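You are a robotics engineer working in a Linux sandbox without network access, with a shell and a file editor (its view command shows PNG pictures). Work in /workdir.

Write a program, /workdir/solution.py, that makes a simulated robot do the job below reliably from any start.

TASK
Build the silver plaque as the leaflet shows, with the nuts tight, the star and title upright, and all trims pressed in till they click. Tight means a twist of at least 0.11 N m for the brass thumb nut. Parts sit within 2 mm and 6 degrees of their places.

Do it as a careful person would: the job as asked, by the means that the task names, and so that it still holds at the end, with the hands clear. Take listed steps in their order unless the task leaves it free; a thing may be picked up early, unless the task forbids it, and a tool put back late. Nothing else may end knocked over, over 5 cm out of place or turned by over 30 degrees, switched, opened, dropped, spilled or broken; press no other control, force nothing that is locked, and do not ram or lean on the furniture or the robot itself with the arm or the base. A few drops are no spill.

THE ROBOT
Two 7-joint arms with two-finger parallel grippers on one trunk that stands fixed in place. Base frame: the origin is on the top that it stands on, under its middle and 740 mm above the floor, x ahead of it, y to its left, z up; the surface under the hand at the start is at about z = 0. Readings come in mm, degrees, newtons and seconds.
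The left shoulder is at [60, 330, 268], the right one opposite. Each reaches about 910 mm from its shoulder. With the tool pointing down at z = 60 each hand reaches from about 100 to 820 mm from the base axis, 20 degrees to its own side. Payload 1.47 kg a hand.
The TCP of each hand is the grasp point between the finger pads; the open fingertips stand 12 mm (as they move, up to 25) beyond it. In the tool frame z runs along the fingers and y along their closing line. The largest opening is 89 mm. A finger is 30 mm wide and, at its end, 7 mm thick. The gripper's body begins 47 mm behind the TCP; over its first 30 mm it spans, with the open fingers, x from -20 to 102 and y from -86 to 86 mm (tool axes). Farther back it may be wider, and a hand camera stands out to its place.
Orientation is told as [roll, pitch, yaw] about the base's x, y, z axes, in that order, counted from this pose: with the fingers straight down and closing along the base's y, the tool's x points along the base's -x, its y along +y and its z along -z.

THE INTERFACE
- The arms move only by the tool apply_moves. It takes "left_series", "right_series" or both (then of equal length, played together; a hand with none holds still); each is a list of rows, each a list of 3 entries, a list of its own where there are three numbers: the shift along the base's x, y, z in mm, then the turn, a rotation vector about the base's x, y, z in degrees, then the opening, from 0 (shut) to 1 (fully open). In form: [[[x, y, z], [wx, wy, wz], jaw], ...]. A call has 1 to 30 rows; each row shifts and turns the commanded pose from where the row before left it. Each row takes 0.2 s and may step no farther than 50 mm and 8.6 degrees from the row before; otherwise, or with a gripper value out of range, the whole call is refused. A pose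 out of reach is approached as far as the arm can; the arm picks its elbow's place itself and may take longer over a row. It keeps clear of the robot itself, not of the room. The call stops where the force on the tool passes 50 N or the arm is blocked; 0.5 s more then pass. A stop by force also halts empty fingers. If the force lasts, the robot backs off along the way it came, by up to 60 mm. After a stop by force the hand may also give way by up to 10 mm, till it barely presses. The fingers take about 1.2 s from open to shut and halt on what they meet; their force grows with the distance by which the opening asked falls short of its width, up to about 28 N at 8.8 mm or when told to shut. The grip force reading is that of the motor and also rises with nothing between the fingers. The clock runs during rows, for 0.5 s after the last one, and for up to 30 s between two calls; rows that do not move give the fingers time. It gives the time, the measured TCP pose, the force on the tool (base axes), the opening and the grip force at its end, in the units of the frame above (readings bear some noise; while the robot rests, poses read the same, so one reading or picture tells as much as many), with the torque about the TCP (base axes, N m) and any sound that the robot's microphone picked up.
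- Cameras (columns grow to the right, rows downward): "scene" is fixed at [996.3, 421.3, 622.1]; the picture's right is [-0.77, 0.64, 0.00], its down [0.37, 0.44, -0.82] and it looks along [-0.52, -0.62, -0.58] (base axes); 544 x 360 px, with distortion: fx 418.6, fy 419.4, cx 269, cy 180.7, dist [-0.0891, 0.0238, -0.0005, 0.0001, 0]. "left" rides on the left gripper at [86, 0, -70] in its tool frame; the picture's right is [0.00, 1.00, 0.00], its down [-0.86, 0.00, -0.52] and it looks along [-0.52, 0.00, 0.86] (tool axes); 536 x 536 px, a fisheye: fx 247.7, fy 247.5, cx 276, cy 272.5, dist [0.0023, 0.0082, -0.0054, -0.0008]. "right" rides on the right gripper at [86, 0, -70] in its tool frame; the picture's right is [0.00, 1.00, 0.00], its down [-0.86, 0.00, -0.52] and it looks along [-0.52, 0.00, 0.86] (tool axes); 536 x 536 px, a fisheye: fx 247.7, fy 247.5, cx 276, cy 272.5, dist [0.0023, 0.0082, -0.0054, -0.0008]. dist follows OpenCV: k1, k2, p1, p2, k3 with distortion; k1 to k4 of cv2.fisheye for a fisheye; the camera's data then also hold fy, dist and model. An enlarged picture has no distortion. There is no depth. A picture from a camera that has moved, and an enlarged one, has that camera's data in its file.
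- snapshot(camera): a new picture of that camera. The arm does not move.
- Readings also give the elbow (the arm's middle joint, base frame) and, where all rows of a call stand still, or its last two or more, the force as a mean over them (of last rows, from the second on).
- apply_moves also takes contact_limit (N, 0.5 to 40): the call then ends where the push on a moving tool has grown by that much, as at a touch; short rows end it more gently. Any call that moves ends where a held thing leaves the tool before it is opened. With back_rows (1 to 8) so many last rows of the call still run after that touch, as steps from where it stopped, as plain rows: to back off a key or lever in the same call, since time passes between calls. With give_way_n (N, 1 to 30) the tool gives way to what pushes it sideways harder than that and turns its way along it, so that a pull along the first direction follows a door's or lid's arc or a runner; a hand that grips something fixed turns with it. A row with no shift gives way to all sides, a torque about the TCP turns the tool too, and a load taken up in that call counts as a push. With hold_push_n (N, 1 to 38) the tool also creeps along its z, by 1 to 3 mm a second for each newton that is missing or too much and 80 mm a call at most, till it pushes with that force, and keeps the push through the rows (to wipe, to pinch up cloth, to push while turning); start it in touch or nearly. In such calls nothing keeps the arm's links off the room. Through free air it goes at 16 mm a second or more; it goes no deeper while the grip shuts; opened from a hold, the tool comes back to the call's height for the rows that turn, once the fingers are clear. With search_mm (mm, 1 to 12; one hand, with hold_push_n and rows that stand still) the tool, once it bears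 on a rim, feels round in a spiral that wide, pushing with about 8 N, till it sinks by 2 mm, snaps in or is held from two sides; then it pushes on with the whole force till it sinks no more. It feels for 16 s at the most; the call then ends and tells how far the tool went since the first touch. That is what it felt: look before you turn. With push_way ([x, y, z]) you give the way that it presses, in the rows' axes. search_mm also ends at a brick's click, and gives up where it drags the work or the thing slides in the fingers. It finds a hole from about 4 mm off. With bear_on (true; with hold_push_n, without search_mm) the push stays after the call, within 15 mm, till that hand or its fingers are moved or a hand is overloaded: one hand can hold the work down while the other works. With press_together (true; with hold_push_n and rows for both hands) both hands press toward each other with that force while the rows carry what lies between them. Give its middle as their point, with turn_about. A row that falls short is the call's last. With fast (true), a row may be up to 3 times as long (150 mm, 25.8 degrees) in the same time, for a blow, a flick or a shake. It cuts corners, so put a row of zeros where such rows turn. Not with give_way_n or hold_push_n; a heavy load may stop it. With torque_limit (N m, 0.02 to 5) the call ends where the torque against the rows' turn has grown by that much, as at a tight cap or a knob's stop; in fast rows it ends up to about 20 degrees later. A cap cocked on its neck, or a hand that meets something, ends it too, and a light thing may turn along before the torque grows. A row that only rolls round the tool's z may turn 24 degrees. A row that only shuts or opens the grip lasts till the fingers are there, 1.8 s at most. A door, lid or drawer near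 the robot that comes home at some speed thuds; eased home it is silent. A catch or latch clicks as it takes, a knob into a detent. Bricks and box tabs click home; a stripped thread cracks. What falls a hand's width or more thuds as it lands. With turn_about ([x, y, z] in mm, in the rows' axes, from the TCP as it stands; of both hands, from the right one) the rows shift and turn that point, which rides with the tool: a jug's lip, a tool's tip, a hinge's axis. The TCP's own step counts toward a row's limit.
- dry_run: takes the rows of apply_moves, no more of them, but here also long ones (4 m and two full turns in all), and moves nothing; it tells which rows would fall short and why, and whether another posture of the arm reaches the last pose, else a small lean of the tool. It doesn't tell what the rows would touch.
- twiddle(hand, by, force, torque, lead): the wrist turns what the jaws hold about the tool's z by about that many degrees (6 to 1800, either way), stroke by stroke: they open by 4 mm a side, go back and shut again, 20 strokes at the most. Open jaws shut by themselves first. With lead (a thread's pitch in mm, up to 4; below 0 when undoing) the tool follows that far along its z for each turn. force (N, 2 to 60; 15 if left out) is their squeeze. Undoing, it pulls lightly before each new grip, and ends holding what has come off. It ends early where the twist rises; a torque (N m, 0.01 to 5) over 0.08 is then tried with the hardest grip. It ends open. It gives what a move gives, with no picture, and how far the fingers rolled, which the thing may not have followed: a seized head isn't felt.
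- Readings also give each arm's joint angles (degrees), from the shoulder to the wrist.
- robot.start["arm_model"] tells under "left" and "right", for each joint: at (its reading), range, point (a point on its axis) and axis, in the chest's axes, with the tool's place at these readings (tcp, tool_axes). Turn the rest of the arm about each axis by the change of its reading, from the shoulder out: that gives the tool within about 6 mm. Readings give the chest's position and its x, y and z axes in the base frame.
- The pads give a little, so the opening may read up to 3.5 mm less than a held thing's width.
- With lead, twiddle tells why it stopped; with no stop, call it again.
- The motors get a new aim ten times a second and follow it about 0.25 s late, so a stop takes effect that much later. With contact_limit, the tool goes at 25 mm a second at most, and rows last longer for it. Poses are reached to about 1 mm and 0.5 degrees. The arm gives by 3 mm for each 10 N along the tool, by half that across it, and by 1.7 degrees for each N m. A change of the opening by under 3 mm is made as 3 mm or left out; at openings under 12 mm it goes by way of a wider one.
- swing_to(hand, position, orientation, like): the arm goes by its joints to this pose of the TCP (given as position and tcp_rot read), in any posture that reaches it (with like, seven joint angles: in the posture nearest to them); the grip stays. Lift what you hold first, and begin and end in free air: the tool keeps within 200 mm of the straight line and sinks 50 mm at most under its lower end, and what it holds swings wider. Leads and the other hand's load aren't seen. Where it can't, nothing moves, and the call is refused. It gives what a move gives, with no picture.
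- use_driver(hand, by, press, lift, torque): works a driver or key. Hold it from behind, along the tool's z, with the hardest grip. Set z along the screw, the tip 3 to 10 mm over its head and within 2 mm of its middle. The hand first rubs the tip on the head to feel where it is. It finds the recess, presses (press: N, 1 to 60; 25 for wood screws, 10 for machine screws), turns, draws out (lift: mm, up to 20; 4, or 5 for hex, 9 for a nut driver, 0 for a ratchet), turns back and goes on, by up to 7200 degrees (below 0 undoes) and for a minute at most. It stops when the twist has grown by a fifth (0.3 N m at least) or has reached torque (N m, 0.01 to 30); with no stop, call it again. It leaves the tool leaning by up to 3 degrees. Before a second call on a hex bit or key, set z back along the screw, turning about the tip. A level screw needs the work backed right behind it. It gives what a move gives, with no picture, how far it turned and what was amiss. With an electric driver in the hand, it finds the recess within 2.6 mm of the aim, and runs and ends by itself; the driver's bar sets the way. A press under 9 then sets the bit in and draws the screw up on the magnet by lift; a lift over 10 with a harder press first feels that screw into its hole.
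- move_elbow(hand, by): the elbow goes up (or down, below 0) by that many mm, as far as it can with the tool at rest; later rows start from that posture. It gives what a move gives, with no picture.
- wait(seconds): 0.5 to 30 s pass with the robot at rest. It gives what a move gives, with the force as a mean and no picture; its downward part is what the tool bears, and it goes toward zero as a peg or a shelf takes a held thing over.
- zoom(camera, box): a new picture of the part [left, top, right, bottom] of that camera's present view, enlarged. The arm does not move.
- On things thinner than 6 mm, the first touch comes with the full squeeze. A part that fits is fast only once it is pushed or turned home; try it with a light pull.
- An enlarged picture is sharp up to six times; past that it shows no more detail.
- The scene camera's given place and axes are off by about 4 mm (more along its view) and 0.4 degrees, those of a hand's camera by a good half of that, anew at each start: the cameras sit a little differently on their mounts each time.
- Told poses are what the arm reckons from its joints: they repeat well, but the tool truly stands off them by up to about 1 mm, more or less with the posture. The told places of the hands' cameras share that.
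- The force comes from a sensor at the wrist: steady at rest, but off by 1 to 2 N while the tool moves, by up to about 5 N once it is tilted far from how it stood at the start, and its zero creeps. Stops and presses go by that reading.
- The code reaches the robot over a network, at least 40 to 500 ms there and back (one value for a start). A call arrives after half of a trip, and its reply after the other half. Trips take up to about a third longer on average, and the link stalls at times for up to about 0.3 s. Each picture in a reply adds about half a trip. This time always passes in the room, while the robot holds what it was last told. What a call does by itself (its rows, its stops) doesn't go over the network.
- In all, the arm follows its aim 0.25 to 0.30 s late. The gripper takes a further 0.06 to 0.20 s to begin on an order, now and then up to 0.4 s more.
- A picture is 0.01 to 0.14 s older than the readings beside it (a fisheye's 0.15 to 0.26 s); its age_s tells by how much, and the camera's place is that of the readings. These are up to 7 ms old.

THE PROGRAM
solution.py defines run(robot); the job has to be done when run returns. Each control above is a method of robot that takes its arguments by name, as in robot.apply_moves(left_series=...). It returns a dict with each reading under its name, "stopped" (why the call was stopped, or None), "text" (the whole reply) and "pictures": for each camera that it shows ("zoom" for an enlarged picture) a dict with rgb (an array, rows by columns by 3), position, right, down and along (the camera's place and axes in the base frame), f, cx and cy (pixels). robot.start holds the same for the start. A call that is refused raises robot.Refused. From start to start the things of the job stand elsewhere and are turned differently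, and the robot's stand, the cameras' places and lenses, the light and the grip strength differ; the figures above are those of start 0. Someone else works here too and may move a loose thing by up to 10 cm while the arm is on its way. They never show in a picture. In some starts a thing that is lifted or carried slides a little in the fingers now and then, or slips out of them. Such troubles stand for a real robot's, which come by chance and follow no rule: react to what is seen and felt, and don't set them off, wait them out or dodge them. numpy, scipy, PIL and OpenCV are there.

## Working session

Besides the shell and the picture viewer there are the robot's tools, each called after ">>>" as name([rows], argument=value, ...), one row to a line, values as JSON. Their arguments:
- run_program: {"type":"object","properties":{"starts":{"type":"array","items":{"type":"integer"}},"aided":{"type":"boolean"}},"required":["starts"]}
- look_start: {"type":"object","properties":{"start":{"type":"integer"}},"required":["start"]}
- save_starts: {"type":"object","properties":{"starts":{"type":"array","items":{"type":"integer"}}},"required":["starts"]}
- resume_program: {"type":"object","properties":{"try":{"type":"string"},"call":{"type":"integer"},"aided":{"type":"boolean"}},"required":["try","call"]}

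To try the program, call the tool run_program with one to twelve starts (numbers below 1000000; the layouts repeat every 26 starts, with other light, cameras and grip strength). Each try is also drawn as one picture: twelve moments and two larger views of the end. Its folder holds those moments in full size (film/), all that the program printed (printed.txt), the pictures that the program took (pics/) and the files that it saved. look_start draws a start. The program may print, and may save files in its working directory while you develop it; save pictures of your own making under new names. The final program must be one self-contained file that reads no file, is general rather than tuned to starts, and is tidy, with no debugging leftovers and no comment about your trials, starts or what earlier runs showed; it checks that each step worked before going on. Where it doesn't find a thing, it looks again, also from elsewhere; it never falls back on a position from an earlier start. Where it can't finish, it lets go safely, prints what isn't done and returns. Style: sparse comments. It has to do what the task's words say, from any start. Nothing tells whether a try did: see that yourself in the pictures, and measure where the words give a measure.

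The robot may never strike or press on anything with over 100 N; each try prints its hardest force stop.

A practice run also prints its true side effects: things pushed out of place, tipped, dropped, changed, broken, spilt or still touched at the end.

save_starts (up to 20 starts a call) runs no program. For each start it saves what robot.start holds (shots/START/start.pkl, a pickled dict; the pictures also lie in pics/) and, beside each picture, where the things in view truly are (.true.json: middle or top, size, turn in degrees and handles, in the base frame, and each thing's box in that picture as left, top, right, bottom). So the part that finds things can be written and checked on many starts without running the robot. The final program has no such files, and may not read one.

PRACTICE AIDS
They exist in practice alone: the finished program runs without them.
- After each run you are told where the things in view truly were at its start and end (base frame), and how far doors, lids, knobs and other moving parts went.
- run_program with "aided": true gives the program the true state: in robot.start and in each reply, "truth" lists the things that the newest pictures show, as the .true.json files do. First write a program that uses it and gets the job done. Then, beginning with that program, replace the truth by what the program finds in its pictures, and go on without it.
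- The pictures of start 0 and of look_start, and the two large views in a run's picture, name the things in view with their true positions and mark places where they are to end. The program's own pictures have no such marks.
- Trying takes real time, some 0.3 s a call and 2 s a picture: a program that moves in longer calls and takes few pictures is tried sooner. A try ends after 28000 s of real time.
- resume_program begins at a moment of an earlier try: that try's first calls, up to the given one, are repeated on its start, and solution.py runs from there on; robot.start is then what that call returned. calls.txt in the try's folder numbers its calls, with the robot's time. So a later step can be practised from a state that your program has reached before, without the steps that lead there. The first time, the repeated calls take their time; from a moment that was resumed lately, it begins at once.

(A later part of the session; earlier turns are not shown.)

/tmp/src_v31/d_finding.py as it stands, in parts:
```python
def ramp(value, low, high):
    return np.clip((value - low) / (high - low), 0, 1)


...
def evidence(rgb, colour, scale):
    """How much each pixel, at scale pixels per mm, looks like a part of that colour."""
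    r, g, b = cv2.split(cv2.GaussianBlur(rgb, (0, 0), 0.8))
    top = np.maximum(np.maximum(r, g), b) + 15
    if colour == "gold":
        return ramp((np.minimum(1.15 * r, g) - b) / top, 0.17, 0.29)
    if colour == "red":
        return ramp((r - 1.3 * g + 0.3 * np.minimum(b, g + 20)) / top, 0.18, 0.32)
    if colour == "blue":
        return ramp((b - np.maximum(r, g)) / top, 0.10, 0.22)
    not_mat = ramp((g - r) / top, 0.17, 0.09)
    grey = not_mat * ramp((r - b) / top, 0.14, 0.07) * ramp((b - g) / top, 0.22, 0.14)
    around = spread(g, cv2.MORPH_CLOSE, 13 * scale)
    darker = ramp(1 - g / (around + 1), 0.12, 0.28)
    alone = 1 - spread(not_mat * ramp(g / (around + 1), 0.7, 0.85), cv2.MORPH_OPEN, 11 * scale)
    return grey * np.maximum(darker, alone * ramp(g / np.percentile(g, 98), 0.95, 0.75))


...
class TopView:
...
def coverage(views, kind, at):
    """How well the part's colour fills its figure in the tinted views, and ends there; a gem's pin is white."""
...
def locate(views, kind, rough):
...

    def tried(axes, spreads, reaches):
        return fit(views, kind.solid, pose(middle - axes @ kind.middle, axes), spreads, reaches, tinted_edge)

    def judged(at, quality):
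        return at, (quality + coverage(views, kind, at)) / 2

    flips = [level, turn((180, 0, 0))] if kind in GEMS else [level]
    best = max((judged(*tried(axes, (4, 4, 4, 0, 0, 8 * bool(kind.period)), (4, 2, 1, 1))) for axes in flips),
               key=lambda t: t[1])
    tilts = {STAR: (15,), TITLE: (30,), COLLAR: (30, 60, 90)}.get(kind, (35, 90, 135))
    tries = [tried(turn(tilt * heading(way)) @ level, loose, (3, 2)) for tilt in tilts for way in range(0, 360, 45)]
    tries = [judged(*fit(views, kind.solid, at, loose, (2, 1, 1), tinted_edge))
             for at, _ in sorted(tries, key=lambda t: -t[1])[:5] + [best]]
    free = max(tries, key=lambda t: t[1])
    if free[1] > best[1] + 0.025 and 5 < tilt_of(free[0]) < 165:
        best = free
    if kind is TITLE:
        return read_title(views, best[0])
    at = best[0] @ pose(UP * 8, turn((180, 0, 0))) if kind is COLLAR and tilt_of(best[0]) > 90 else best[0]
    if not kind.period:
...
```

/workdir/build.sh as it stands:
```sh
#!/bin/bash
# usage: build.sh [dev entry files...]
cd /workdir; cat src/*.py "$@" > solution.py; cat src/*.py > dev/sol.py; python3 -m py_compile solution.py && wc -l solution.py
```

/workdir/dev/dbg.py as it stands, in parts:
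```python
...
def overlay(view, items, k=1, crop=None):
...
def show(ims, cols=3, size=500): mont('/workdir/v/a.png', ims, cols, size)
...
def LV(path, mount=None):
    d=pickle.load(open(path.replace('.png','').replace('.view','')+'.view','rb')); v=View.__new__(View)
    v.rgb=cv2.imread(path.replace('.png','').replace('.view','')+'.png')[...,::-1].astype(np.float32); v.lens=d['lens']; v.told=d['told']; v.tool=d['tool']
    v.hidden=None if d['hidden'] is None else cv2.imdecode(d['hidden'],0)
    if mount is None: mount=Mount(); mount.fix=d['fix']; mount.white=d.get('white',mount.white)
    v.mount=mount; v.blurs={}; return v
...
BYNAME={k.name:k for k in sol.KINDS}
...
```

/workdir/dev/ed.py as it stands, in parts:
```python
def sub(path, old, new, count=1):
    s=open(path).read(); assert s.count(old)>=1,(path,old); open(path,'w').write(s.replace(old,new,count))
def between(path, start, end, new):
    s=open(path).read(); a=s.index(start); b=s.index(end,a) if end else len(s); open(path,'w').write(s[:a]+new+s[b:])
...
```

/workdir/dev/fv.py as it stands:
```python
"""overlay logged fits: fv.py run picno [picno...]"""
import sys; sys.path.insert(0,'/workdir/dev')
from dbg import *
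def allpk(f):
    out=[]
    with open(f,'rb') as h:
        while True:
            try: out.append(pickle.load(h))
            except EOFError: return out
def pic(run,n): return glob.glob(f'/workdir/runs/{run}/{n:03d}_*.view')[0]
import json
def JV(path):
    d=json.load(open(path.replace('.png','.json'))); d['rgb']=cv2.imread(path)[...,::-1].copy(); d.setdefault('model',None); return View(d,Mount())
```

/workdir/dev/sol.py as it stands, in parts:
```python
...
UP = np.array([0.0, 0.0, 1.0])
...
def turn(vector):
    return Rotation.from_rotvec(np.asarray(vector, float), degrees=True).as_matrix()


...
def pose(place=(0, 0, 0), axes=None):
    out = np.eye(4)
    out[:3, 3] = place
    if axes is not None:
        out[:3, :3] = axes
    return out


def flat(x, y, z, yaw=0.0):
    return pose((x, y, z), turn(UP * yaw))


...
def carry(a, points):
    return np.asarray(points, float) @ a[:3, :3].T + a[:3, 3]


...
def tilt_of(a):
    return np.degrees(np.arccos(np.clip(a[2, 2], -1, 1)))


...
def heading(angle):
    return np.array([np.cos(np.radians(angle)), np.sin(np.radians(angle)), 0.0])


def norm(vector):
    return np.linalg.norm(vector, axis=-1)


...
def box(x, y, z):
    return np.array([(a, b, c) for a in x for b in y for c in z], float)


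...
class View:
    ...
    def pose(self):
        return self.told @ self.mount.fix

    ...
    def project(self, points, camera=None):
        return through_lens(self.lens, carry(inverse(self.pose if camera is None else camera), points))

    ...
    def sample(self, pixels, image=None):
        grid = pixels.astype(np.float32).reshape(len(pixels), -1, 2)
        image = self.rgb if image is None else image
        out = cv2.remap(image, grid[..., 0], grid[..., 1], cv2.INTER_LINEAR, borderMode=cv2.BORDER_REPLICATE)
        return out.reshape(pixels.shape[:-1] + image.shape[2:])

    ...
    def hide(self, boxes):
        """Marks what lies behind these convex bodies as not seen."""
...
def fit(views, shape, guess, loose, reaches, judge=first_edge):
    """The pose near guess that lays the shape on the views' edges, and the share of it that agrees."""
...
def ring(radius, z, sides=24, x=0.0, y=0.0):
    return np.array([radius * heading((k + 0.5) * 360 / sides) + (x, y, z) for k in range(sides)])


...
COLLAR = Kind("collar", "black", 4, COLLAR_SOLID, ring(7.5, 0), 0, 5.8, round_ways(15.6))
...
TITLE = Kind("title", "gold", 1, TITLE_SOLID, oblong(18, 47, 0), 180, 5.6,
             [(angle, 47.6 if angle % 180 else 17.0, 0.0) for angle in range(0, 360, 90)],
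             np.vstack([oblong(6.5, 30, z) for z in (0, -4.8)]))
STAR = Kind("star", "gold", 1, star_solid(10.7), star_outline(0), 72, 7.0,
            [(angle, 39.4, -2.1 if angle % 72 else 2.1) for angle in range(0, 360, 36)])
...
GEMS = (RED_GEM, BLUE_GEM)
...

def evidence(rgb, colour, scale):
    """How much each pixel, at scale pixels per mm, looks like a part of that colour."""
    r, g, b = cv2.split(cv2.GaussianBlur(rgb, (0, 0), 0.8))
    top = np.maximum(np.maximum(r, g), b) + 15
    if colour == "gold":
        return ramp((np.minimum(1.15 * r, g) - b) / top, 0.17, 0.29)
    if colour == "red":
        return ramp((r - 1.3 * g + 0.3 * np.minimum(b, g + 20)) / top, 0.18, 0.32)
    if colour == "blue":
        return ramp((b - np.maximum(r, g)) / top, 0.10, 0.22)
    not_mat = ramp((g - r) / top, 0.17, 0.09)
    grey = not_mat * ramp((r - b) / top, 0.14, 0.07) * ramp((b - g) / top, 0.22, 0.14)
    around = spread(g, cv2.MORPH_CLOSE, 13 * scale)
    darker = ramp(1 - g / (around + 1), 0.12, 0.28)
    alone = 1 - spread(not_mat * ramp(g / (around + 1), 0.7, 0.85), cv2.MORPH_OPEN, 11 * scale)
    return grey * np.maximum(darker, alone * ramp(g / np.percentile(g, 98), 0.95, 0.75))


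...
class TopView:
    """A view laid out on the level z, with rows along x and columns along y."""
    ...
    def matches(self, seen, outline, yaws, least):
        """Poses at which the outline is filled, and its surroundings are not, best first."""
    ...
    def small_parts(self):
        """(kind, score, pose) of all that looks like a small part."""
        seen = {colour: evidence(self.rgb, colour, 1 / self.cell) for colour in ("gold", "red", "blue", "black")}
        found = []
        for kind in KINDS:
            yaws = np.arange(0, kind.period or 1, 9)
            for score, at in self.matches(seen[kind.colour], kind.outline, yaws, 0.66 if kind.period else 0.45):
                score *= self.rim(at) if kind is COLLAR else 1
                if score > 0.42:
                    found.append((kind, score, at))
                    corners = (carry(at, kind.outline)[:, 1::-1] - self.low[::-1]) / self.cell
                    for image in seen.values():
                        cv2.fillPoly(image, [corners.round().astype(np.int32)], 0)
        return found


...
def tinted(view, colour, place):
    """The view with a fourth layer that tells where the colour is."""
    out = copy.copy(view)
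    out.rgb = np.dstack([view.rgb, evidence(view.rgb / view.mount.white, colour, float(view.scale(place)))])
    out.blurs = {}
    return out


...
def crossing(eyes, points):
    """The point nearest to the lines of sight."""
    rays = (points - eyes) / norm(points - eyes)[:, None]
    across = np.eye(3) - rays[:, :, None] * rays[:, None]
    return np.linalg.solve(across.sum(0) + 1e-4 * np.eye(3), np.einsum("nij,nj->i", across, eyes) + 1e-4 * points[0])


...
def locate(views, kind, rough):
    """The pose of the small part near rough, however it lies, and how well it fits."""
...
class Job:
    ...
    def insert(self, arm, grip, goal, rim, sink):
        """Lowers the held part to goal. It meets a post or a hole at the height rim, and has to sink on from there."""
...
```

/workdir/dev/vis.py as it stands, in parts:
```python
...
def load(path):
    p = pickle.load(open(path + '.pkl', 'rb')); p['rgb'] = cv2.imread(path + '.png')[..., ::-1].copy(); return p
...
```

```bash
cd /workdir; sed -n 120,270p src/b_vision.py; cat > /tmp/t1.py <<'E'
import sys; sys.path.insert(0,'/workdir/dev')
from fv import *
ims=[]
for run,n,at in (('031_start52',29,flat(485.43,-6.63,-1.08)),('031_start56',30,flat(458.5,166.83,4.15))):
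    for k in range(3):
        v=LV(pic(run,n+k)); ims.append(overlay(v,[(COLLAR.solid,at)],1))
show(ims,3,420)
E
python3 /tmp/t1.py
```

```text
    def __init__(self, loops, spacing=2.0):
        found = [along_loop(np.asarray(loop, float), spacing, 1.0) for loop in loops]
        self.points, self.tangents = (np.concatenate(part) for part in zip(*found))

    def contour(self, eye):
        return self.points, self.tangents


class Solid:
    """A union of convex pieces, each given by points, with level loops that show from above or from below."""

    def __init__(self, pieces, above=(), below=(), spacing=0.8):
        self.pieces, self.spacing = [np.asarray(piece, float) for piece in pieces], spacing
        self.points = np.concatenate(self.pieces)
        self.rims = [(side, along_loop(loop[::side], spacing)) for side, loops in ((1, above), (-1, below))
                     for loop in loops]

    def contour(self, eye):
        sight = self.points.mean(0) - eye
        sight /= norm(sight)
        right = np.cross(sight, np.eye(3)[np.argmin(abs(sight))])
        right /= norm(right)
        axes = np.column_stack([right, np.cross(right, sight), sight])

        def plane(points):
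            seen = (points - eye) @ axes
            return (100 * seen[:, :2] / seen[:, 2:]).astype(np.float32)

        loops = [piece[cv2.convexHull(plane(piece), returnPoints=False)[:, 0]] for piece in self.pieces]
        hulls = [plane(loop) for loop in loops]
        found = [rim for side, rim in self.rims if side * (eye[2] - rim[0][0, 2]) > 0.25 * norm(eye)]
        for loop in loops:
            points, tangents = along_loop(loop, self.spacing)
            keep, seen = np.ones(len(points), bool), plane(points)
            for other, hull in zip(loops, hulls):
                if other is not loop:
                    side, to = np.roll(hull, -1, 0) - hull, seen[:, None] - hull
                    keep &= (side[:, 0] * to[..., 1] - side[:, 1] * to[..., 0] < -0.05 * norm(side)).any(1)
            found.append((points[keep], tangents[keep]))
        return tuple(np.concatenate(part) for part in zip(*found))


def first_edge(profile, steps):
    """Favours the first change of colour on the way out of a matt face."""
    change = norm(np.gradient(profile, axis=1))
    strayed = np.maximum.accumulate(norm(profile - profile[:, :2].mean(1, keepdims=True)), 1)
    before = np.pad(strayed, ((0, 0), (5, 0)))[:, :-5]
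    return change, change * np.exp(-(before / 45) ** 2)


def any_edge(profile, steps):
    """Favours the nearest clear edge, however strong the others are."""
    change = norm(np.gradient(profile, axis=1)) * 150 / (profile.mean(-1) + 40)
    return change, np.minimum(change, 6 + change / 8)


class Edges:
    """The edges that one view shows near a shape's contour."""

    def __init__(self, view, shape, at, reach, judge):
        self.view = view
        points, tangents = shape.contour(carry(inverse(at), view.place))
        pixels = view.project(carry(at, points))
        along = view.project(carry(at, points + 0.1 * tangents)) - pixels
        along /= np.maximum(norm(along), 1e-9)[:, None]
        outward = along[:, ::-1] * (-1, 1)
        scale = view.scale(carry(at, points))
        span = max(reach * np.median(scale), 4.0)
        steps = np.linspace(-span, span, 2 * min(int(span / 0.7), 20) + 1)
        lines = pixels[:, None] + steps[:, None] * outward[:, None]
        width = min(0.25 * shape_spacing(points) * np.median(scale), 3.0)
        blurred = view.blurred(0.6 * (steps[1] - steps[0]))
        profile = sum(view.sample(lines + k * width * along[:, None], blurred) for k in (-1, 0, 1)) / 3
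        change, liking = judge(profile, steps)
        peak = (change[:, 1:-1] >= change[:, :-2]) & (change[:, 1:-1] >= change[:, 2:])
        liking = liking[:, 1:-1] * peak * np.exp(-0.7 * (steps[1:-1] / span) ** 2)
        best, rows = liking.argmax(1) + 1, np.arange(len(points))
        low, top, high = (change[rows, best + k] for k in (-1, 0, 1))
        offset = steps[best] + (steps[1] - steps[0]) * 0.5 * (high - low) / np.maximum(2 * top - low - high, 1e-6)
        offset = np.clip(offset, -span, span)
        keep = view.shows(lines[:, [0, -1]]).all(1)
        self.share_shown = keep.mean()
        self.points, self.outward, self.scale = points[keep], outward[keep], scale[keep]
        self.found = (pixels + offset[:, None] * outward)[keep]
        self.weight = np.clip(liking.max(1) / 6, 0, 1)[keep]

    def miss(self, at, fix=None):
        camera = None if fix is None else self.view.told @ fix
        return ((self.view.project(carry(at, self.points), camera) - self.found) * self.outward).sum(1) / self.scale


def shape_spacing(points):
    return np.median(norm(np.diff(points, axis=0)))


def nudged(a, step, middle=np.zeros(3)):
    axes = turn(step[3:]) @ a[:3, :3]
    return pose(carry(a, middle) + step[:3] - axes @ middle, axes)


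def descend(misses, weight, step, loose, width):
    """Robust least squares on a step that is held near zero by the spreads in loose."""
    loose, step = np.asarray(loose, float), step.copy()
    free = np.flatnonzero(loose)
    for _ in range(4):
        miss = misses(step)
        slope = np.column_stack([(misses(step + 0.01 * np.eye(len(step))[k]) - miss) / 0.01 for k in free])
        trust = weight / (1 + (miss / width) ** 2) ** 2 / 0.5 ** 2
        system = slope.T @ (slope * trust[:, None]) + np.diag(loose[free] ** -2)
        step[free] -= np.linalg.solve(system, slope.T @ (trust * miss) + step[free] / loose[free] ** 2)
    return step


def fit(views, shape, guess, loose, reaches, judge=first_edge):
    """The pose near guess that lays the shape on the views' edges, and the share of it that agrees."""
    step, middle = np.zeros(6), UP * shape.points[:, 2].mean()
    for reach in reaches:
        edges = [Edges(view, shape, nudged(guess, step, middle), reach, judge) for view in views]
        weight = np.concatenate([e.weight for e in edges])

        def misses(trial):
            at = nudged(guess, trial, middle)
            return np.concatenate([e.miss(at) for e in edges])

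        if len(weight) < 12:
            return guess, 0.0
        step = descend(misses, weight, step, loose, 0.5 * reach)
    return nudged(guess, step, middle), float(np.mean(weight * np.exp(-(misses(step) / 0.5) ** 2)))


def calibrate(views, shape, guess, loose, reaches, judge=first_edge):
    """Fits the shape and the camera's mount together; the views must differ by rolls of the wrist."""
    mount = views[0].mount
    step, first = np.zeros(12), mount.fix
    for reach in reaches:
        edges = [Edges(view, shape, nudged(guess, step[:6]), reach, judge) for view in views]
        weight = np.concatenate([e.weight for e in edges])

        def misses(trial):
            at, fix = nudged(guess, trial[:6]), nudged(first, trial[6:])
            return np.concatenate([e.miss(at, fix) for e in edges])

        step = descend(misses, weight, step, (*loose, 2, 2, 2, 0.3, 0.3, 0.3), 0.5 * reach)
        mount.fix = nudged(first, step[6:])
    return nudged(guess, step[:6]), float(np.mean(weight * np.exp(-(misses(step) / 0.5) ** 2)))
```

View /workdir/v/a.png

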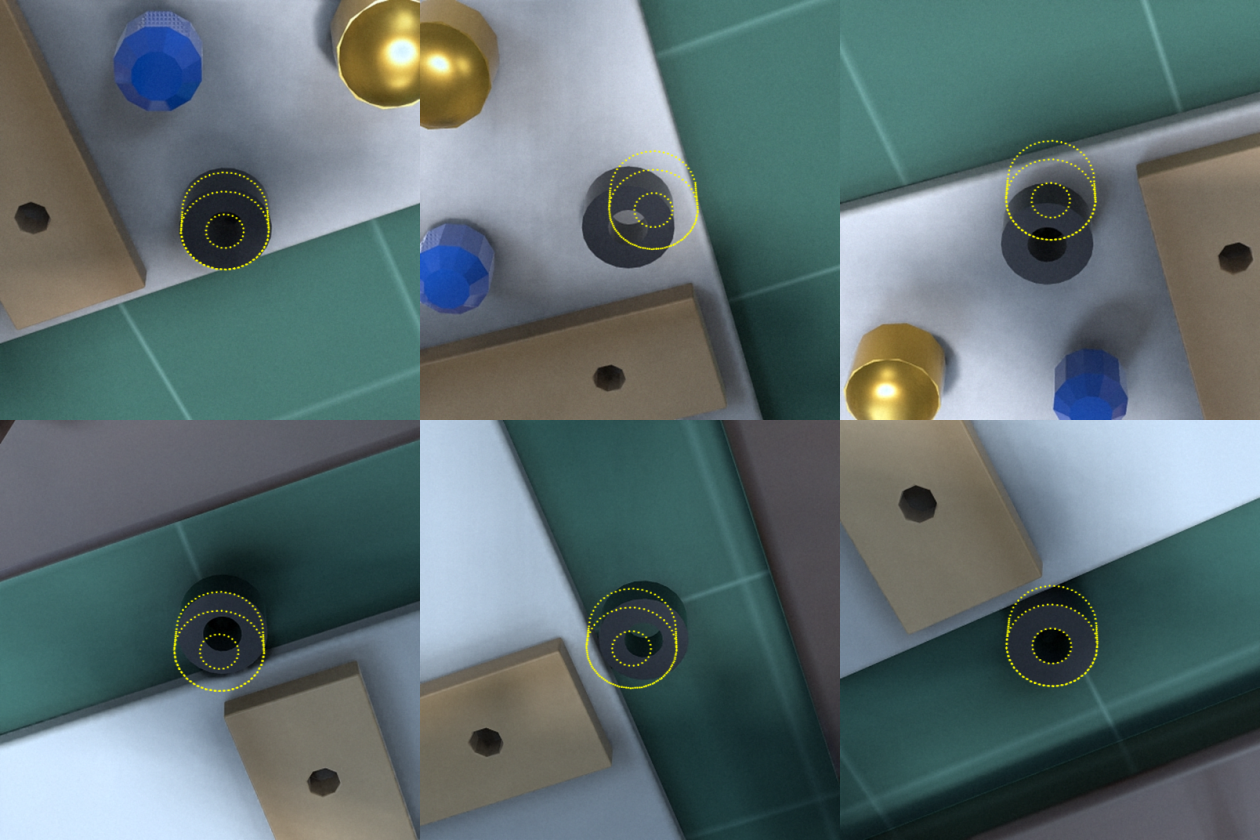

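```bash
cd /workdir; cat > /tmp/t2.py <<'E'
import sys; sys.path.insert(0,'/workdir/dev')
from fv import *
ims=[]
for run,n,rough in (('031_start52',29,np.array([485.6,-2.8,10.])),('031_start56',30,np.array([458.6,166.2,10.]))):
    views=[tinted(LV(pic(run,n+k)),'black',rough) for k in range(3)]
    s=[]
    for view in views:
        top=TopView(view,rough-45,rough+45,rough[2])
        found=top.matches(top.rgb[...,3],COLLAR.outline,[0],0.25)
        print([(round(f[0],2),f[1][:2,3]) for f in found[:4]])
        ims.append(cv2.cvtColor((view.rgb[...,3]*255).astype(np.uint8),cv2.COLOR_GRAY2BGR))
        if found: s.append((view.place,max(found,key=lambda f:f[0]-norm(f[1][:3,3]-rough)/50)[1][:3,3]))
    print(crossing(np.array([a for a,_ in s]),np.array([b for _,b in s])))
show(ims,3,300)
E
python3 /tmp/t2.py; ls runs/031_start52 | grep -v -E "png|view|state"; cat runs/0{1,2,3}*/log.txt | grep LOCATE | awk '{k=$2; if($3=="gem")k=$2$3; for(i=1;i<=NF;i++) if($i=="q") q=$(i+1); b=int(q*10); c[k" "b]++} END{for(x in c) print x,c[x]}' | sort | tr '\n' ';'
```

```text
[(0.48, array([480.8,  41.6])), (0.42, array([488.6,  -4.6])), (0.38, array([477.2,  -4. ])), (0.35, array([477.8,  32. ]))]
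[(0.5, array([480.2,  18.8])), (0.43, array([489.2,  -3.4])), (0.36, array([476. ,  41.6])), (0.35, array([478.4,  -7. ]))]
[(0.4, array([455.6, -12.4])), (0.33, array([476.6,  -9.4])), (0.33, array([480.2,  19.4])), (0.29, array([513.8,   0.8]))]
[483.24  -5.07   0.98]
[(0.62, array([431.6, 177.6])), (0.61, array([457.4, 168. ])), (0.35, array([432.2, 190.8])), (0.26, array([426.2, 139.8]))]
[(0.5, array([458.6, 167.4])), (0.3, array([439.4, 175.8])), (0.25, array([451.4, 174.6]))]
[(0.68, array([458. , 166.2])), (0.28, array([461. , 175.8]))]
[458.09 167.19  10.7 ]
calls.txt
film
fits.pkl
locs.pkl
log.txt
pics
printed.txt
solution.py
bluegem 6 6;bluegem 7 40;bluegem 8 100;bluegem 9 2;collar 4 1;collar 5 4;collar 6 33;collar 7 84;collar 8 39;nut 0 1;nut 2 1;nut 4 1;nut 6 4;nut 7 50;nut 8 117;redgem 0 1;redgem 6 1;redgem 7 38;redgem 8 29;star 7 5;star 8 20;star 9 23;title 0 4;title 6 6;title 7 10;title 8 25;title 9 4;
```

View /workdir/v/a.png

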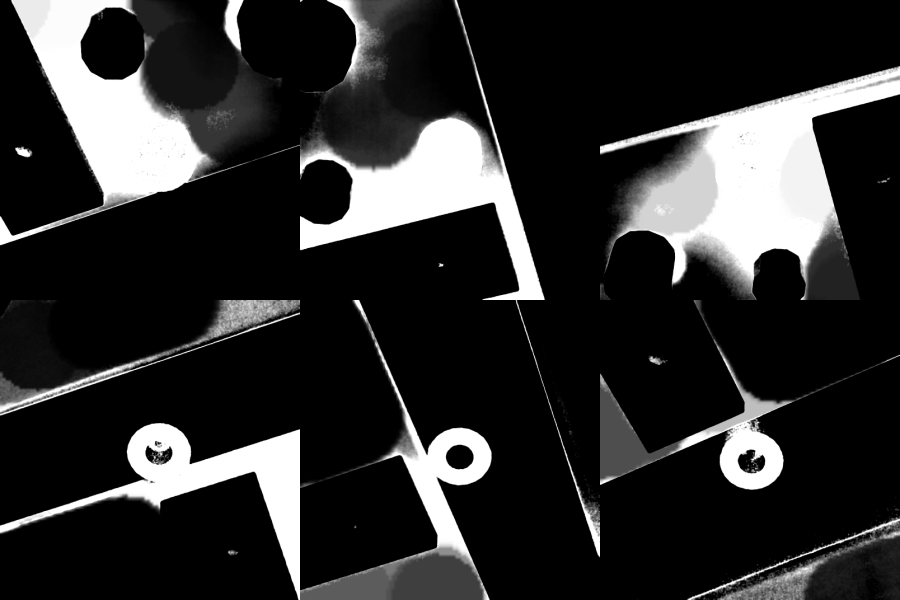

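```bash
cd /workdir; cp dev/sol.py /tmp/old_sol.py; cat > /tmp/t3.py <<'E'
import sys; sys.path.insert(0,'/workdir/dev')
from fv import *
import time
rows=[]
for f in sorted(glob.glob('/workdir/runs/0[123]*/locs.pkl')):
    run=f.split('/')[-2]
    for n,name,rough,at,q in allpk(f):
        if name!='collar' or at is None or q<0.62 or tilt_of(at)>1: continue
        for k in range(3):
            try: v=LV(pic(run,n-k))
            except Exception: continue
            rgb=v.rgb/v.mount.white
            g=cv2.GaussianBlur(rgb,(0,0),0.8)
            top=np.median(v.sample(v.project(carry(at,ring(5.7,8))),g),0)
            t=g.max(-1)+15
            mat=((g[...,1]-g[...,0])/t>0.2)&(v.hidden==0)
            rows.append((at[2,3],top[1],np.median(g[...,1][mat]) if mat.mean()>0.05 else np.nan,np.percentile(g[...,1],98),top[0],top[2]))
r=np.array(rows); print(len(r))
for name,sel in (('mat',r[:,0]<3),('tray',r[:,0]>3)):
    s=r[sel]; print(name,len(s))
    for lab,x in (('g',s[:,1]),('g/mat',s[:,1]/s[:,2]),('g/p98',s[:,1]/s[:,3]),('mat',s[:,2]),('p98/mat',s[:,3]/s[:,2])):
        print('  ',lab,np.nanpercentile(x,[0,2,10,50,90,98,100]))
E
python3 /tmp/t3.py
```

```text
402
mat 99
   g [41.19 41.98 48.44 59.22 79.35 95.17 96.78]
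   g/mat [0.36 0.42 0.45 0.55 0.72 0.88 0.94]
   g/p98 [0.17 0.2  0.23 0.3  0.39 0.51 0.58]
   mat [ 82.65  84.23  93.5  107.43 129.39 142.12 152.73]
   p98/mat [1.12 1.12 1.54 1.93 2.4  2.46 2.56]
tray 303
   g [36.25 41.12 46.16 57.98 71.33 80.57 94.11]
   g/mat [0.34 0.35 0.41 0.55 0.87 1.05 1.1 ]
   g/p98 [0.17 0.18 0.21 0.25 0.3  0.35 0.36]
   mat [ 53.21  66.54  74.08 105.58 133.84 150.01 166.76]
   p98/mat [1.55 1.73 1.86 2.2  3.09 3.4  3.96]
```

```bash
cd /workdir; cat > /tmp/e1.py <<'E'
import sys; sys.path.insert(0,'/workdir/dev')
from ed import *
sub(D,'''    return grey * np.maximum(darker, alone * ramp(g / np.percentile(g, 98), 0.95, 0.75))
''','''    bright = max(np.percentile(g, 98), 2 * np.average(g, weights=1.001 - not_mat) * (not_mat.mean() < 0.9))
    return grey * np.maximum(darker, alone * ramp(g / bright, 0.64, 0.48))
''')
between(D,'''    def tried(axes, spreads, reaches):''','''    tries = [judged(*fit(views, kind.solid, at, loose, (2, 1, 1), tinted_edge))''','''    def tried(place, axes, spreads, reaches):
        return fit(views, kind.solid, pose(place - axes @ kind.middle, axes), spreads, reaches, tinted_edge)

    def judged(at, quality):
        return at, (quality + coverage(views, kind, at)) / 2

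    flips = [level, turn((180, 0, 0))] if kind in GEMS else [level]
    places = [middle] + [place + UP * rise for place in (middle, rough) for rise in (-5, 5)] + [rough]
    best = max((judged(*tried(place, axes, (4, 4, 4, 0, 0, 8 * bool(kind.period)), (4, 2, 1, 1)))
                for place in places for axes in flips), key=lambda t: t[1])
    tilts = {STAR: (15,), TITLE: (30,), COLLAR: (30, 60, 90)}.get(kind, (35, 90, 135))
    better = carry(best[0], kind.middle)
    tries = [tried(place, turn(tilt * heading(way)) @ level, loose, (3, 2)) for tilt in tilts for way in range(0, 360, 45)
             for place in [middle] + [better] * int(norm(better - middle) > 2.5)]
''')
E
cat dev/ed.py | head -20; python3 /tmp/e1.py; ./build.sh; sed -n '/^def locate(/,/^def locate_sheet/p' src/d_finding.py
```

```text
def sub(path, old, new, count=1):
    s=open(path).read(); assert s.count(old)>=1,(path,old); open(path,'w').write(s.replace(old,new,count))
def between(path, start, end, new):
    s=open(path).read(); a=s.index(start); b=s.index(end,a) if end else len(s); open(path,'w').write(s[:a]+new+s[b:])
A,B,C,D,E,F,G,H=('/workdir/src/'+n+'.py' for n in 'a_geometry b_vision c_parts d_finding e_arm f_planning g_bench h_job'.split())
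1981 solution.py
def locate(views, kind, rough):
    """The pose of the small part near rough, however it lies, and how well it fits."""
    views = [tinted(view, kind.colour, rough) for view in views]
    sights = []
    for view in views:
        top = TopView(view, rough - 45, rough + 45, rough[2])
        found = top.matches(top.rgb[..., 3], kind.outline, np.arange(0, kind.period or 1, 6), 0.25)
        if found:
            sights.append((view.place, max(found, key=lambda f: f[0] - norm(f[1][:3, 3] - rough) / 50)[1]))
    if len(sights) < 2:
        return None, 0.0
    middle = crossing(np.array([eye for eye, _ in sights]), np.array([at[:3, 3] for _, at in sights]))
    level, loose = sights[1][1][:3, :3], (4, 4, 4, 15, 15, 8)

    def tried(place, axes, spreads, reaches):
        return fit(views, kind.solid, pose(place - axes @ kind.middle, axes), spreads, reaches, tinted_edge)

    def judged(at, quality):
        return at, (quality + coverage(views, kind, at)) / 2

    flips = [level, turn((180, 0, 0))] if kind in GEMS else [level]
    places = [middle] + [place + UP * rise for place in (middle, rough) for rise in (-5, 5)] + [rough]
    best = max((judged(*tried(place, axes, (4, 4, 4, 0, 0, 8 * bool(kind.period)), (4, 2, 1, 1)))
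                for place in places for axes in flips), key=lambda t: t[1])
    tilts = {STAR: (15,), TITLE: (30,), COLLAR: (30, 60, 90)}.get(kind, (35, 90, 135))
    better = carry(best[0], kind.middle)
    tries = [tried(place, turn(tilt * heading(way)) @ level, loose, (3, 2)) for tilt in tilts for way in range(0, 360, 45)
             for place in [middle] + [better] * int(norm(better - middle) > 2.5)]
    tries = [judged(*fit(views, kind.solid, at, loose, (2, 1, 1), tinted_edge))
             for at, _ in sorted(tries, key=lambda t: -t[1])[:5] + [best]]
    free = max(tries, key=lambda t: t[1])
    if free[1] > best[1] + 0.025 and 5 < tilt_of(free[0]) < 165:
        best = free
    if kind is TITLE:
        return read_title(views, best[0])
    at = best[0] @ pose(UP * 8, turn((180, 0, 0))) if kind is COLLAR and tilt_of(best[0]) > 90 else best[0]
    if not kind.period:
        at = pose(at[:3, 3], turn(UP * bearing(at[:3, 2])) @ turn((0, tilt_of(at), 0)))
    return at, best[1]


def locate_sheet(views, sheet, rough):
```

```bash
cd /workdir; cat > dev/reloc.py <<'E'
"""re-run locate on logged views: reloc.py part parts glob [kinds]"""
import sys; sys.path.insert(0,'/workdir/dev')
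from fv import *
import time
part,parts=int(sys.argv[1]),int(sys.argv[2]); kinds=sys.argv[4].split(',') if len(sys.argv)>4 else None
jobs=[(f.split('/')[-2],*e) for f in sorted(glob.glob(f'/workdir/runs/{sys.argv[3]}/locs.pkl')) for e in allpk(f) if e[1] in BYNAME and (kinds is None or e[1] in kinds)]
t=time.time(); dq=[]
for run,n,name,rough,at,q in jobs[part::parts]:
    try: vs=[LV(pic(run,n-k)) for k in (2,1,0)]
    except Exception: continue
    a,r=locate(vs,BYNAME[name],rough); dq.append(r-q)
    if (a is None)!=(at is None) or a is not None and (norm(a[:3,3]-at[:3,3])>1 or abs(tilt_of(a)-tilt_of(at))>6 or abs(r-q)>0.1):
        f=lambda a: None if a is None else f'{a[:3,3]} t{tilt_of(a):.0f}'
        print(run,n,name,f(at),'%.2f'%q,'->',f(a),'%.2f'%r,flush=True)
print(len(dq),'cases',np.percentile(dq,[0,5,50,95,100]),'s each',(time.time()-t)/len(dq))
E
export OMP_NUM_THREADS=1; (timeout 560 python3 dev/reloc.py 0 2 '0[123]*' collar > /tmp/r0.txt & timeout 560 python3 dev/reloc.py 1 2 '0[123]*' collar > /tmp/r1.txt; wait); cat /tmp/r0.txt /tmp/r1.txt
```

```text
018_start9 40 collar [404.22 222.42   7.74] t0 0.54 -> [403.62 220.43  11.47] t0 0.74
031_start52 31 collar [485.43  -6.63  -1.08] t0 0.49 -> [487.48  -2.61   6.9 ] t0 0.83
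031_start56 32 collar [458.5  166.83   4.15] t0 0.52 -> [457.61 165.15   0.55] t0 0.66
81 cases [0.   0.   0.01 0.04 0.34] s each 0.8549043425807247
023_start40 58 collar [554.14 306.24   6.75] t9 0.64 -> [554.03 305.8    6.74] t0 0.63
031_start61 50 collar [595.9  361.76   6.56] t8 0.66 -> [596.61 361.96   6.3 ] t0 0.69
80 cases [-0.01  0.    0.01  0.04  0.05] s each 0.8185540646314621
```

```bash
cd /workdir; cat > /tmp/t4.py <<'E'
import sys; sys.path.insert(0,'/workdir/dev'); sys.path.insert(0,'/tmp')
from fv import *
import old_sol, sol, time
part=int(sys.argv[1]); new_ev=sol.evidence
runs=sorted(glob.glob('/workdir/runs/023_*')+glob.glob('/workdir/runs/031_*')+glob.glob('/workdir/runs/02[12]_*'))[part::2]
tot=0; sc=[]
for run in runs:
    if not glob.glob(run+'/state01.pkl'): continue
    st=pickle.load(open(run+'/state01.pkl','rb')); cols=[a[:3,3] for n,a,q,m in st['loose'] if n=='collar']; k=0
    for f in sorted(glob.glob(run+'/0[012]*_look_from.view')):
        v=LV(f)
        if abs(v.tool[2,3]-230)>3: continue
        k+=1
        if k>4: break
        x,y=v.tool[:2,3]; v.hide([carry(st['plaque'],box((-85,85),(-63,63),(0,20)))]); top=TopView(v,(max(x-120,305),y-130),(x+120,y+130),10); res=[]
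        for ev in (old_sol.evidence,new_ev):
            sol.evidence=ev; res.append([(s,a[:2,3]) for kk,s,a in top.small_parts() if kk is COLLAR])
        for c in cols:
            s=[max([s for s,p in r if norm(p-c[:2])<7],default=0) for r in res]
            if max(s)>0: sc.append(s)
            if s[0]-s[1]>0.1: print(run[-11:],f[-18:-15],c,s)
        for j,r in enumerate(res):
            for s,p in r:
                if all(norm(p-c[:2])>7 for c in cols): print('false',['old','new'][j],run[-11:],f[-18:-15],p,round(s,2))
sc=np.array(sc); print(len(sc),'found old/new',(sc>0).sum(0),np.percentile(sc,[5,50],axis=0))
E
export OMP_NUM_THREADS=1; (timeout 560 python3 /tmp/t4.py 0 > /tmp/r0.txt & timeout 560 python3 /tmp/t4.py 1 > /tmp/r1.txt; wait); cat /tmp/r0.txt /tmp/r1.txt | cut -c1-120 | head -40
```

```text
023_start44 016 [493.89 161.75   0.  ] [0.8385109080113757, 0.5927979350090027]
023_start50 015 [522.6   15.23   0.  ] [0.4762563398011146, 0]
68 found old/new [67 67] [[0.54 0.6 ]
 [0.8  0.86]]
70 found old/new [70 70] [[0.58 0.6 ]
 [0.86 0.94]]
```

```bash
cd /workdir; cat > /tmp/t5.py <<'E'
import sys; sys.path.insert(0,'/workdir/dev')
from fv import *
ims=[]
for run,n,c in (('023_start44',16,(493.9,161.7)),('023_start50',15,(522.6,15.2))):
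    v=LV(pic(run,n)); x,y=v.tool[:2,3]; top=TopView(v,(max(x-120,305),y-130),(x+120,y+130),10)
    e=evidence(top.rgb,'black',1/0.6); i,j=((np.array(c)-top.low)/0.6).astype(int)
    g=top.rgb[...,1]; print(np.percentile(g,98),top.rgb[i-8:i+9:4,j-8:j+9:4,1].round())
    s=np.s_[max(i-50,0):i+50,max(j-50,0):j+50]
    ims+= [top.rgb[s][...,::-1].clip(0,255).astype(np.uint8),cv2.cvtColor((e[s]*255).astype(np.uint8),cv2.COLOR_GRAY2BGR)]
show(ims,4,260)
E
python3 /tmp/t5.py
```

```text
200.05571 [[106. 106. 104. 106. 106.]
 [110. 111.  60.  62. 108.]
 [107.  49.  52.  58. 110.]
 [111. 114.  20.  36. 113.]
 [113. 109. 110. 111. 110.]]
224.92087 [[136. 137. 139. 140. 138.]
 [142. 139.  65.  79. 140.]]
```

View /workdir/v/a.png

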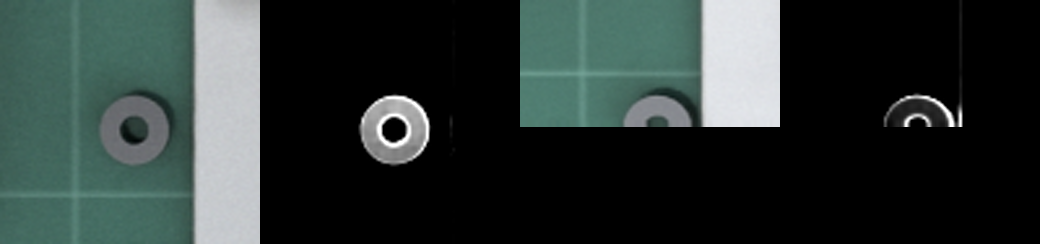

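```bash
cd /workdir; cat > /tmp/e1.py <<'E'
import sys; sys.path.insert(0,'/workdir/dev')
from ed import *
sub(D,'''def evidence(rgb, colour, scale):
    """How much each pixel, at scale pixels per mm, looks like a part of that colour."""''','''def evidence(rgb, colour, scale, gleam=0.0):
    """How much each pixel, at scale pixels per mm, looks like a part of that colour; black gleams from above."""''')
sub(D,"ramp(g / bright, 0.64, 0.48))","ramp(g / bright - gleam, 0.66, 0.5))")
sub(D,"evidence(self.rgb, colour, 1 / self.cell) for","evidence(self.rgb, colour, 1 / self.cell, 0.2) for")
E
python3 /tmp/e1.py; ./build.sh; sed -i 's/for ev in (old_sol.evidence,new_ev)/for ev in ((lambda a,b,c,d=0: old_sol.evidence(a,b,c)),new_ev)/' /tmp/t4.py; export OMP_NUM_THREADS=1; (timeout 560 python3 /tmp/t4.py 0 > /tmp/r0.txt & timeout 560 python3 /tmp/t4.py 1 > /tmp/r1.txt; wait); cat /tmp/r0.txt /tmp/r1.txt | cut -c1-120 | head -40
```

```text
1981 solution.py
67 found old/new [67 67] [[0.56 0.56]
 [0.8  0.84]]
70 found old/new [70 70] [[0.58 0.59]
 [0.86 0.89]]
```

```bash
cd /workdir; for s in 51 53 54 55 57 58 59 60 61 62; do echo "--- $s"; grep -E "TROUBLE|leant|Traceback" runs/031_start$s/log.txt | cut -c1-150; done; grep -n "passed its limit" runs/031_start58/log.txt | cut -c1-200
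```

```text
--- 51
!!!! TROUBLE the nut is no longer where it was ['put_nut', 'start_nut', 'fetch', 'pick', 'look_again']
--- 53
!!!! TROUBLE the nut has slipped out ['put_nut', 'start_nut', 'bring', 'see_plaque', 'fit_plaque', 'look_from', 'travel', 'go', 'play']
!!!! TROUBLE the nut has slipped out ['put_nut', 'start_nut', 'fetch', '<genexpr>', 'tidy', 'set_down', 'travel', 'go', 'play']
!!!! TROUBLE the title has slipped out ['put_trim', 'bring', 'see_plaque', 'fit_plaque', 'look_from', 'travel', 'go', 'play']
--- 54
!!!! TROUBLE the brown card has slipped out ['lay', 'drop_in', 'bring', 'insert', 'settle', 'play']
--- 55
!!!! TROUBLE the mirror tile has slipped out ['lay', 'drop_in', 'bring', 'see_plaque', 'fit_plaque', 'look_from', 'travel', 'go', 'play']
--- 57
!!!! TROUBLE the fingers met something over the collar ['put_collar', 'fetch', 'pick', '_take2', 'take', 'close_on']
--- 58
!!!! TROUBLE the nut is no longer where it was ['tidy_all', '<genexpr>', 'tidy', 'pick', 'look_again']
!!!! TROUBLE the brown card has slipped out ['lay', 'drop_in', 'bring', 'insert', 'feel', 'play']
!!!! TROUBLE the red card has slipped out ['lay', 'drop_in', 'bring', 'see_plaque', 'fit_plaque', 'look_from', 'travel', 'go', 'play']
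!!!! TROUBLE the silver card has slipped out ['lay', 'drop_in', 'bring', 'see_plaque', 'fit_plaque', 'look_from', 'travel', 'go', 'play']
!!!! TROUBLE the fingers missed the collar ['put_collar', 'fetch', 'pick', '_take2', 'take', 'close_on']
--- 59
--- 60
!!!! TROUBLE the star has slipped out ['tidy_all', '<genexpr>', 'tidy', 'set_down', 'travel', 'go', 'play']
!!!! TROUBLE the nut has slipped out ['put_nut', 'start_nut', 'bring', 'see_plaque', 'fit_plaque', 'look_from', 'travel', 'go', 'play']
--- 61
!!!! TROUBLE the fingers met something over the blue gem ['tidy_all', '<genexpr>', 'tidy', 'pick', '_take2', 'take', 'close_on']
!!!! TROUBLE the fingers met something over the blue gem ['tidy_all', '<genexpr>', 'tidy', 'pick', '_take2', 'take', 'close_on']
--- 62
!!!! TROUBLE the blue gem has slipped out ['tidy_all', '<genexpr>', 'tidy', 'set_down', 'travel', 'go', 'play']
!!!! TROUBLE the nut has slipped out ['put_nut', 'start_nut', 'fetch', 'pick', '_take2', 'take', 'rise', 'feel', 'play']
534:#398 661s l go<travel<look_from 2 [415.3, 42.9, 137.4] [-0.3, 4.4, 90.9] F [-0.3, 1.4, 0.2] Tz 0.0 gap 36.4 0.2 q [68, 3, -31, 131, 7, 44, -56] ['stops so far: 1, the hardest at 55 N', 'stopped in
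```

```bash
cd /workdir; sed -n 522,545p runs/031_start58/log.txt | cut -c1-330; grep -n -B7 -A6 "fingers missed the collar" runs/031_start58/log.txt | cut -c1-170
```

```text
#388 645s r go<travel<drop_in 5 [431.3, -418.3, 71.8] [-0.4, 0.0, -89.8] F [0.5, 1.0, -1.0] Tz 0.0 gap 62.0 0.0 q [47, 0, -61, 146, 0, 34, -104] 
   TAKE silver card [ 430.67 -418.34   36.58] yaw -90 held [ -0.   -39.75  22.58] open 62.5 score 11.7
#389 646s r go<close_on<take 3 [430.7, -417.8, 46.2] [0.0, -0.1, -90.1] F [0.5, 0.9, -1.1] Tz -0.01 gap 62.0 0.1 q [45, 8, -57, 147, 13, 29, -113] 
#390 648s r feel<close_on<take 4 [430.6, -418.7, 36.3] [0.0, -0.1, -90.1] F [0.5, 1.1, -1.1] Tz 0.0 gap 62.0 0.0 q [43, 10, -54, 147, 18, 28, -116] 
#391 649s r grip<close_on<take 1 [430.6, -418.7, 36.4] [0.0, -0.1, -90.1] F [0.6, 0.9, -0.9] Tz -0.01 gap 55.2 27.4 q [43, 10, -54, 147, 18, 28, -116] 
#392 651s r feel<rise<take 4 [430.4, -418.0, 50.6] [0.0, -0.1, -90.1] F [0.4, 1.0, -1.6] Tz -0.01 gap 55.2 26.7 q [46, 6, -58, 147, 10, 30, -111] 
#393 654s r go<travel<look_from 10 [409.7, -136.2, 135.1] [0.0, -0.2, -90.2] F [0.6, 1.0, -1.4] Tz 0.0 gap 47.2 0.5 q [61, -6, -32, 140, -5, 46, -57] ['stopped in row 10 (right hand): the held thing left the tool; the commanded pose is now the measured one']
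!!!! TROUBLE the silver card has slipped out ['lay', 'drop_in', 'bring', 'see_plaque', 'fit_plaque', 'look_from', 'travel', 'go', 'play']
#394 654s r grip<release<let_go 1 [409.9, -136.5, 135.1] [0.0, -0.2, -90.2] F [0.3, 1.1, -1.3] Tz -0.01 gap 52.0 0.0 q [61, -6, -32, 140, -5, 46, -57] 
#395 656s r feel<rise<release 4 [410.1, -136.6, 148.8] [0.0, -0.1, -90.2] F [0.1, 1.1, -1.4] Tz -0.01 gap 52.0 0.0 q [60, -8, -31, 138, -6, 49, -56] 
#396 657s r go<travel<let_go 2 [410.1, -136.7, 148.6] [0.0, -0.2, -90.2] F [0.3, 0.9, -1.4] Tz -0.01 gap 52.0 0.0 q [60, -8, -31, 138, -6, 49, -56] 
#397 660s l go<travel<look_from 10 [415.6, 48.6, 136.8] [-0.1, 6.1, 91.2] F [-0.3, 33.4, 8.3] Tz -0.32 gap 36.4 0.1 q [69, 2, -32, 132, 8, 43, -58] 
#398 661s l go<travel<look_from 2 [415.3, 42.9, 137.4] [-0.3, 4.4, 90.9] F [-0.3, 1.4, 0.2] Tz 0.0 gap 36.4 0.2 q [68, 3, -31, 131, 7, 44, -56] ['stops so far: 1, the hardest at 55 N', 'stopped in row 2 (left hand): the force on the tool passed its limit at 55 N (the readings are from after the stop) (hand on the other arm); the
#399 663s l go<travel<park 10 [450.9, 421.9, 270.8] [-0.2, -1.4, 90.2] F [-0.2, -0.1, -0.1] Tz -0.01 gap 36.4 0.2 q [47, -26, -51, 124, -22, 73, -84] ['stops so far: 1, the hardest at 55 N']
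   pic 118_overviews
#401 672s r go<travel<look_from 4 [373.4, -257.6, 121.0] [-1.2, 3.3, -91.8] F [0.5, 1.4, -1.2] Tz 0.0 gap 52.0 0.0 q [47, -23, -37, 155, -15, 45, -66] ['stops so far: 1, the hardest at 55 N']
#402 673s r go<travel<look_from 2 [375.9, -231.1, 134.8] [-0.2, 0.2, -90.1] F [0.4, 0.8, -1.3] Tz -0.01 gap 52.0 0.0 q [49, -22, -32, 152, -15, 48, -61] ['stops so far: 1, the hardest at 55 N']
   pic 119_look_from
   fit resting<fit_sheet<see_sheet [ 375.84 -144.82   17.69] tilt 0 yaw 174.1 d [-0.16  0.8   3.69  0.    0.   -0.86] q 0.72
   fit resting<fit_sheet<see_sheet [ 375.84 -144.82   17.69] tilt 0 yaw 174.1 d [-0.16  0.8   3.69  0.    0.   -0.86] q 0.72
#404 674s r go<travel<look_from 3 [375.7, -145.3, 160.2] [0.0, -0.1, -80.1] F [0.5, 1.1, -1.1] Tz -0.01 gap 52.0 0.1 q [57, -16, -26, 144, -9, 51, -62] ['stops so far: 1, the hardest at 55 N']
   pic 120_look_from
#406 678s r go<travel<look_from 14 [376.0, -145.8, 160.2] [-0.2, 0.0, 179.9] F [0.4, 1.0, -1.0] Tz -0.02 gap 52.0 0.2 q [44, -15, -13, 144, -4, 51, 34] ['stops so far: 1, the hardest at 55 N']
   pic 121_look_from
618-#465 777s l go<travel<confirm 7 [394.2, 272.1, 78.2] [0.0, -0.2, 149.9] F [-0.3, 0.4, 0.0] Tz -0.01 gap 24.4 0.0 q [37, -10, -28, 154, -8, 35, -14] ['stops so far: 1,
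619-   pic 130_confirm
620-   fit confirm<pick<fetch [393.78 272.43   6.  ] tilt 0 yaw 0.0 d [-0.42  0.31  0.    0.    0.    0.  ] q 0.80
621-   TAKE collar [394.2  272.12  32.76] yaw 150 held [ 0.    0.   26.76] open 24.6 score 12.4
622-#467 779s l go<close_on<take 4 [394.2, 271.6, 44.4] [0.0, -0.2, 149.9] F [-0.6, 0.0, 0.1] Tz -0.01 gap 24.4 0.0 q [38, -2, -28, 156, -3, 27, -18] ['stops so far: 1, t
623-#468 780s l feel<close_on<take 5 [394.2, 271.6, 33.4] [0.0, -0.2, 149.9] F [-0.2, 0.2, 0.1] Tz -0.01 gap 24.4 0.0 q [38, 0, -28, 156, 0, 24, -20] ['stops so far: 1, t
624-#469 782s l grip<close_on<take 1 [394.3, 271.7, 33.4] [0.0, -0.2, 149.9] F [-0.3, 0.2, 0.1] Tz 0.0 gap 8.4 0.0 q [38, 0, -28, 156, 0, 24, -20] ['stops so far: 1, the 
625:!!!! TROUBLE the fingers missed the collar ['put_collar', 'fetch', 'pick', '_take2', 'take', 'close_on']
626-#470 783s l grip<release<let_go 1 [394.3, 271.7, 33.4] [0.0, -0.2, 149.9] F [-0.1, 0.2, 0.1] Tz -0.01 gap 13.6 0.0 q [38, 0, -28, 156, 0, 24, -20] ['stops so far: 1, 
627-#471 784s l feel<rise<release 4 [394.4, 271.6, 47.4] [0.0, -0.2, 149.9] F [-0.1, 0.3, -0.2] Tz -0.01 gap 13.6 0.0 q [38, -3, -28, 156, -3, 28, -18] ['stops so far: 1,
628-#472 786s l go<travel<let_go 5 [393.9, 272.1, 112.4] [0.0, -0.1, 149.9] F [-0.3, 0.1, -0.2] Tz -0.01 gap 13.6 0.1 q [38, -16, -29, 153, -12, 42, -11] ['stops so far: 
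629-#473 788s l go<travel<look_from 6 [399.8, 94.9, 230.5] [0.0, 0.2, 179.7] F [-0.4, 0.2, -0.1] Tz -0.01 gap 35.6 0.1 q [44, -11, -9, 128, -2, 62, 36] ['stops so far: 1,
630-   pic 131_look_from
631-#475 790s l go<travel<look_from 5 [560.4, 95.0, 230.0] [0.0, 0.0, -179.8] F [-0.2, 0.0, 0.1] Tz -0.01 gap 35.6 0.1 q [37, 16, -13, 96, 4, 68, 23] ['stops so far: 1, t
```

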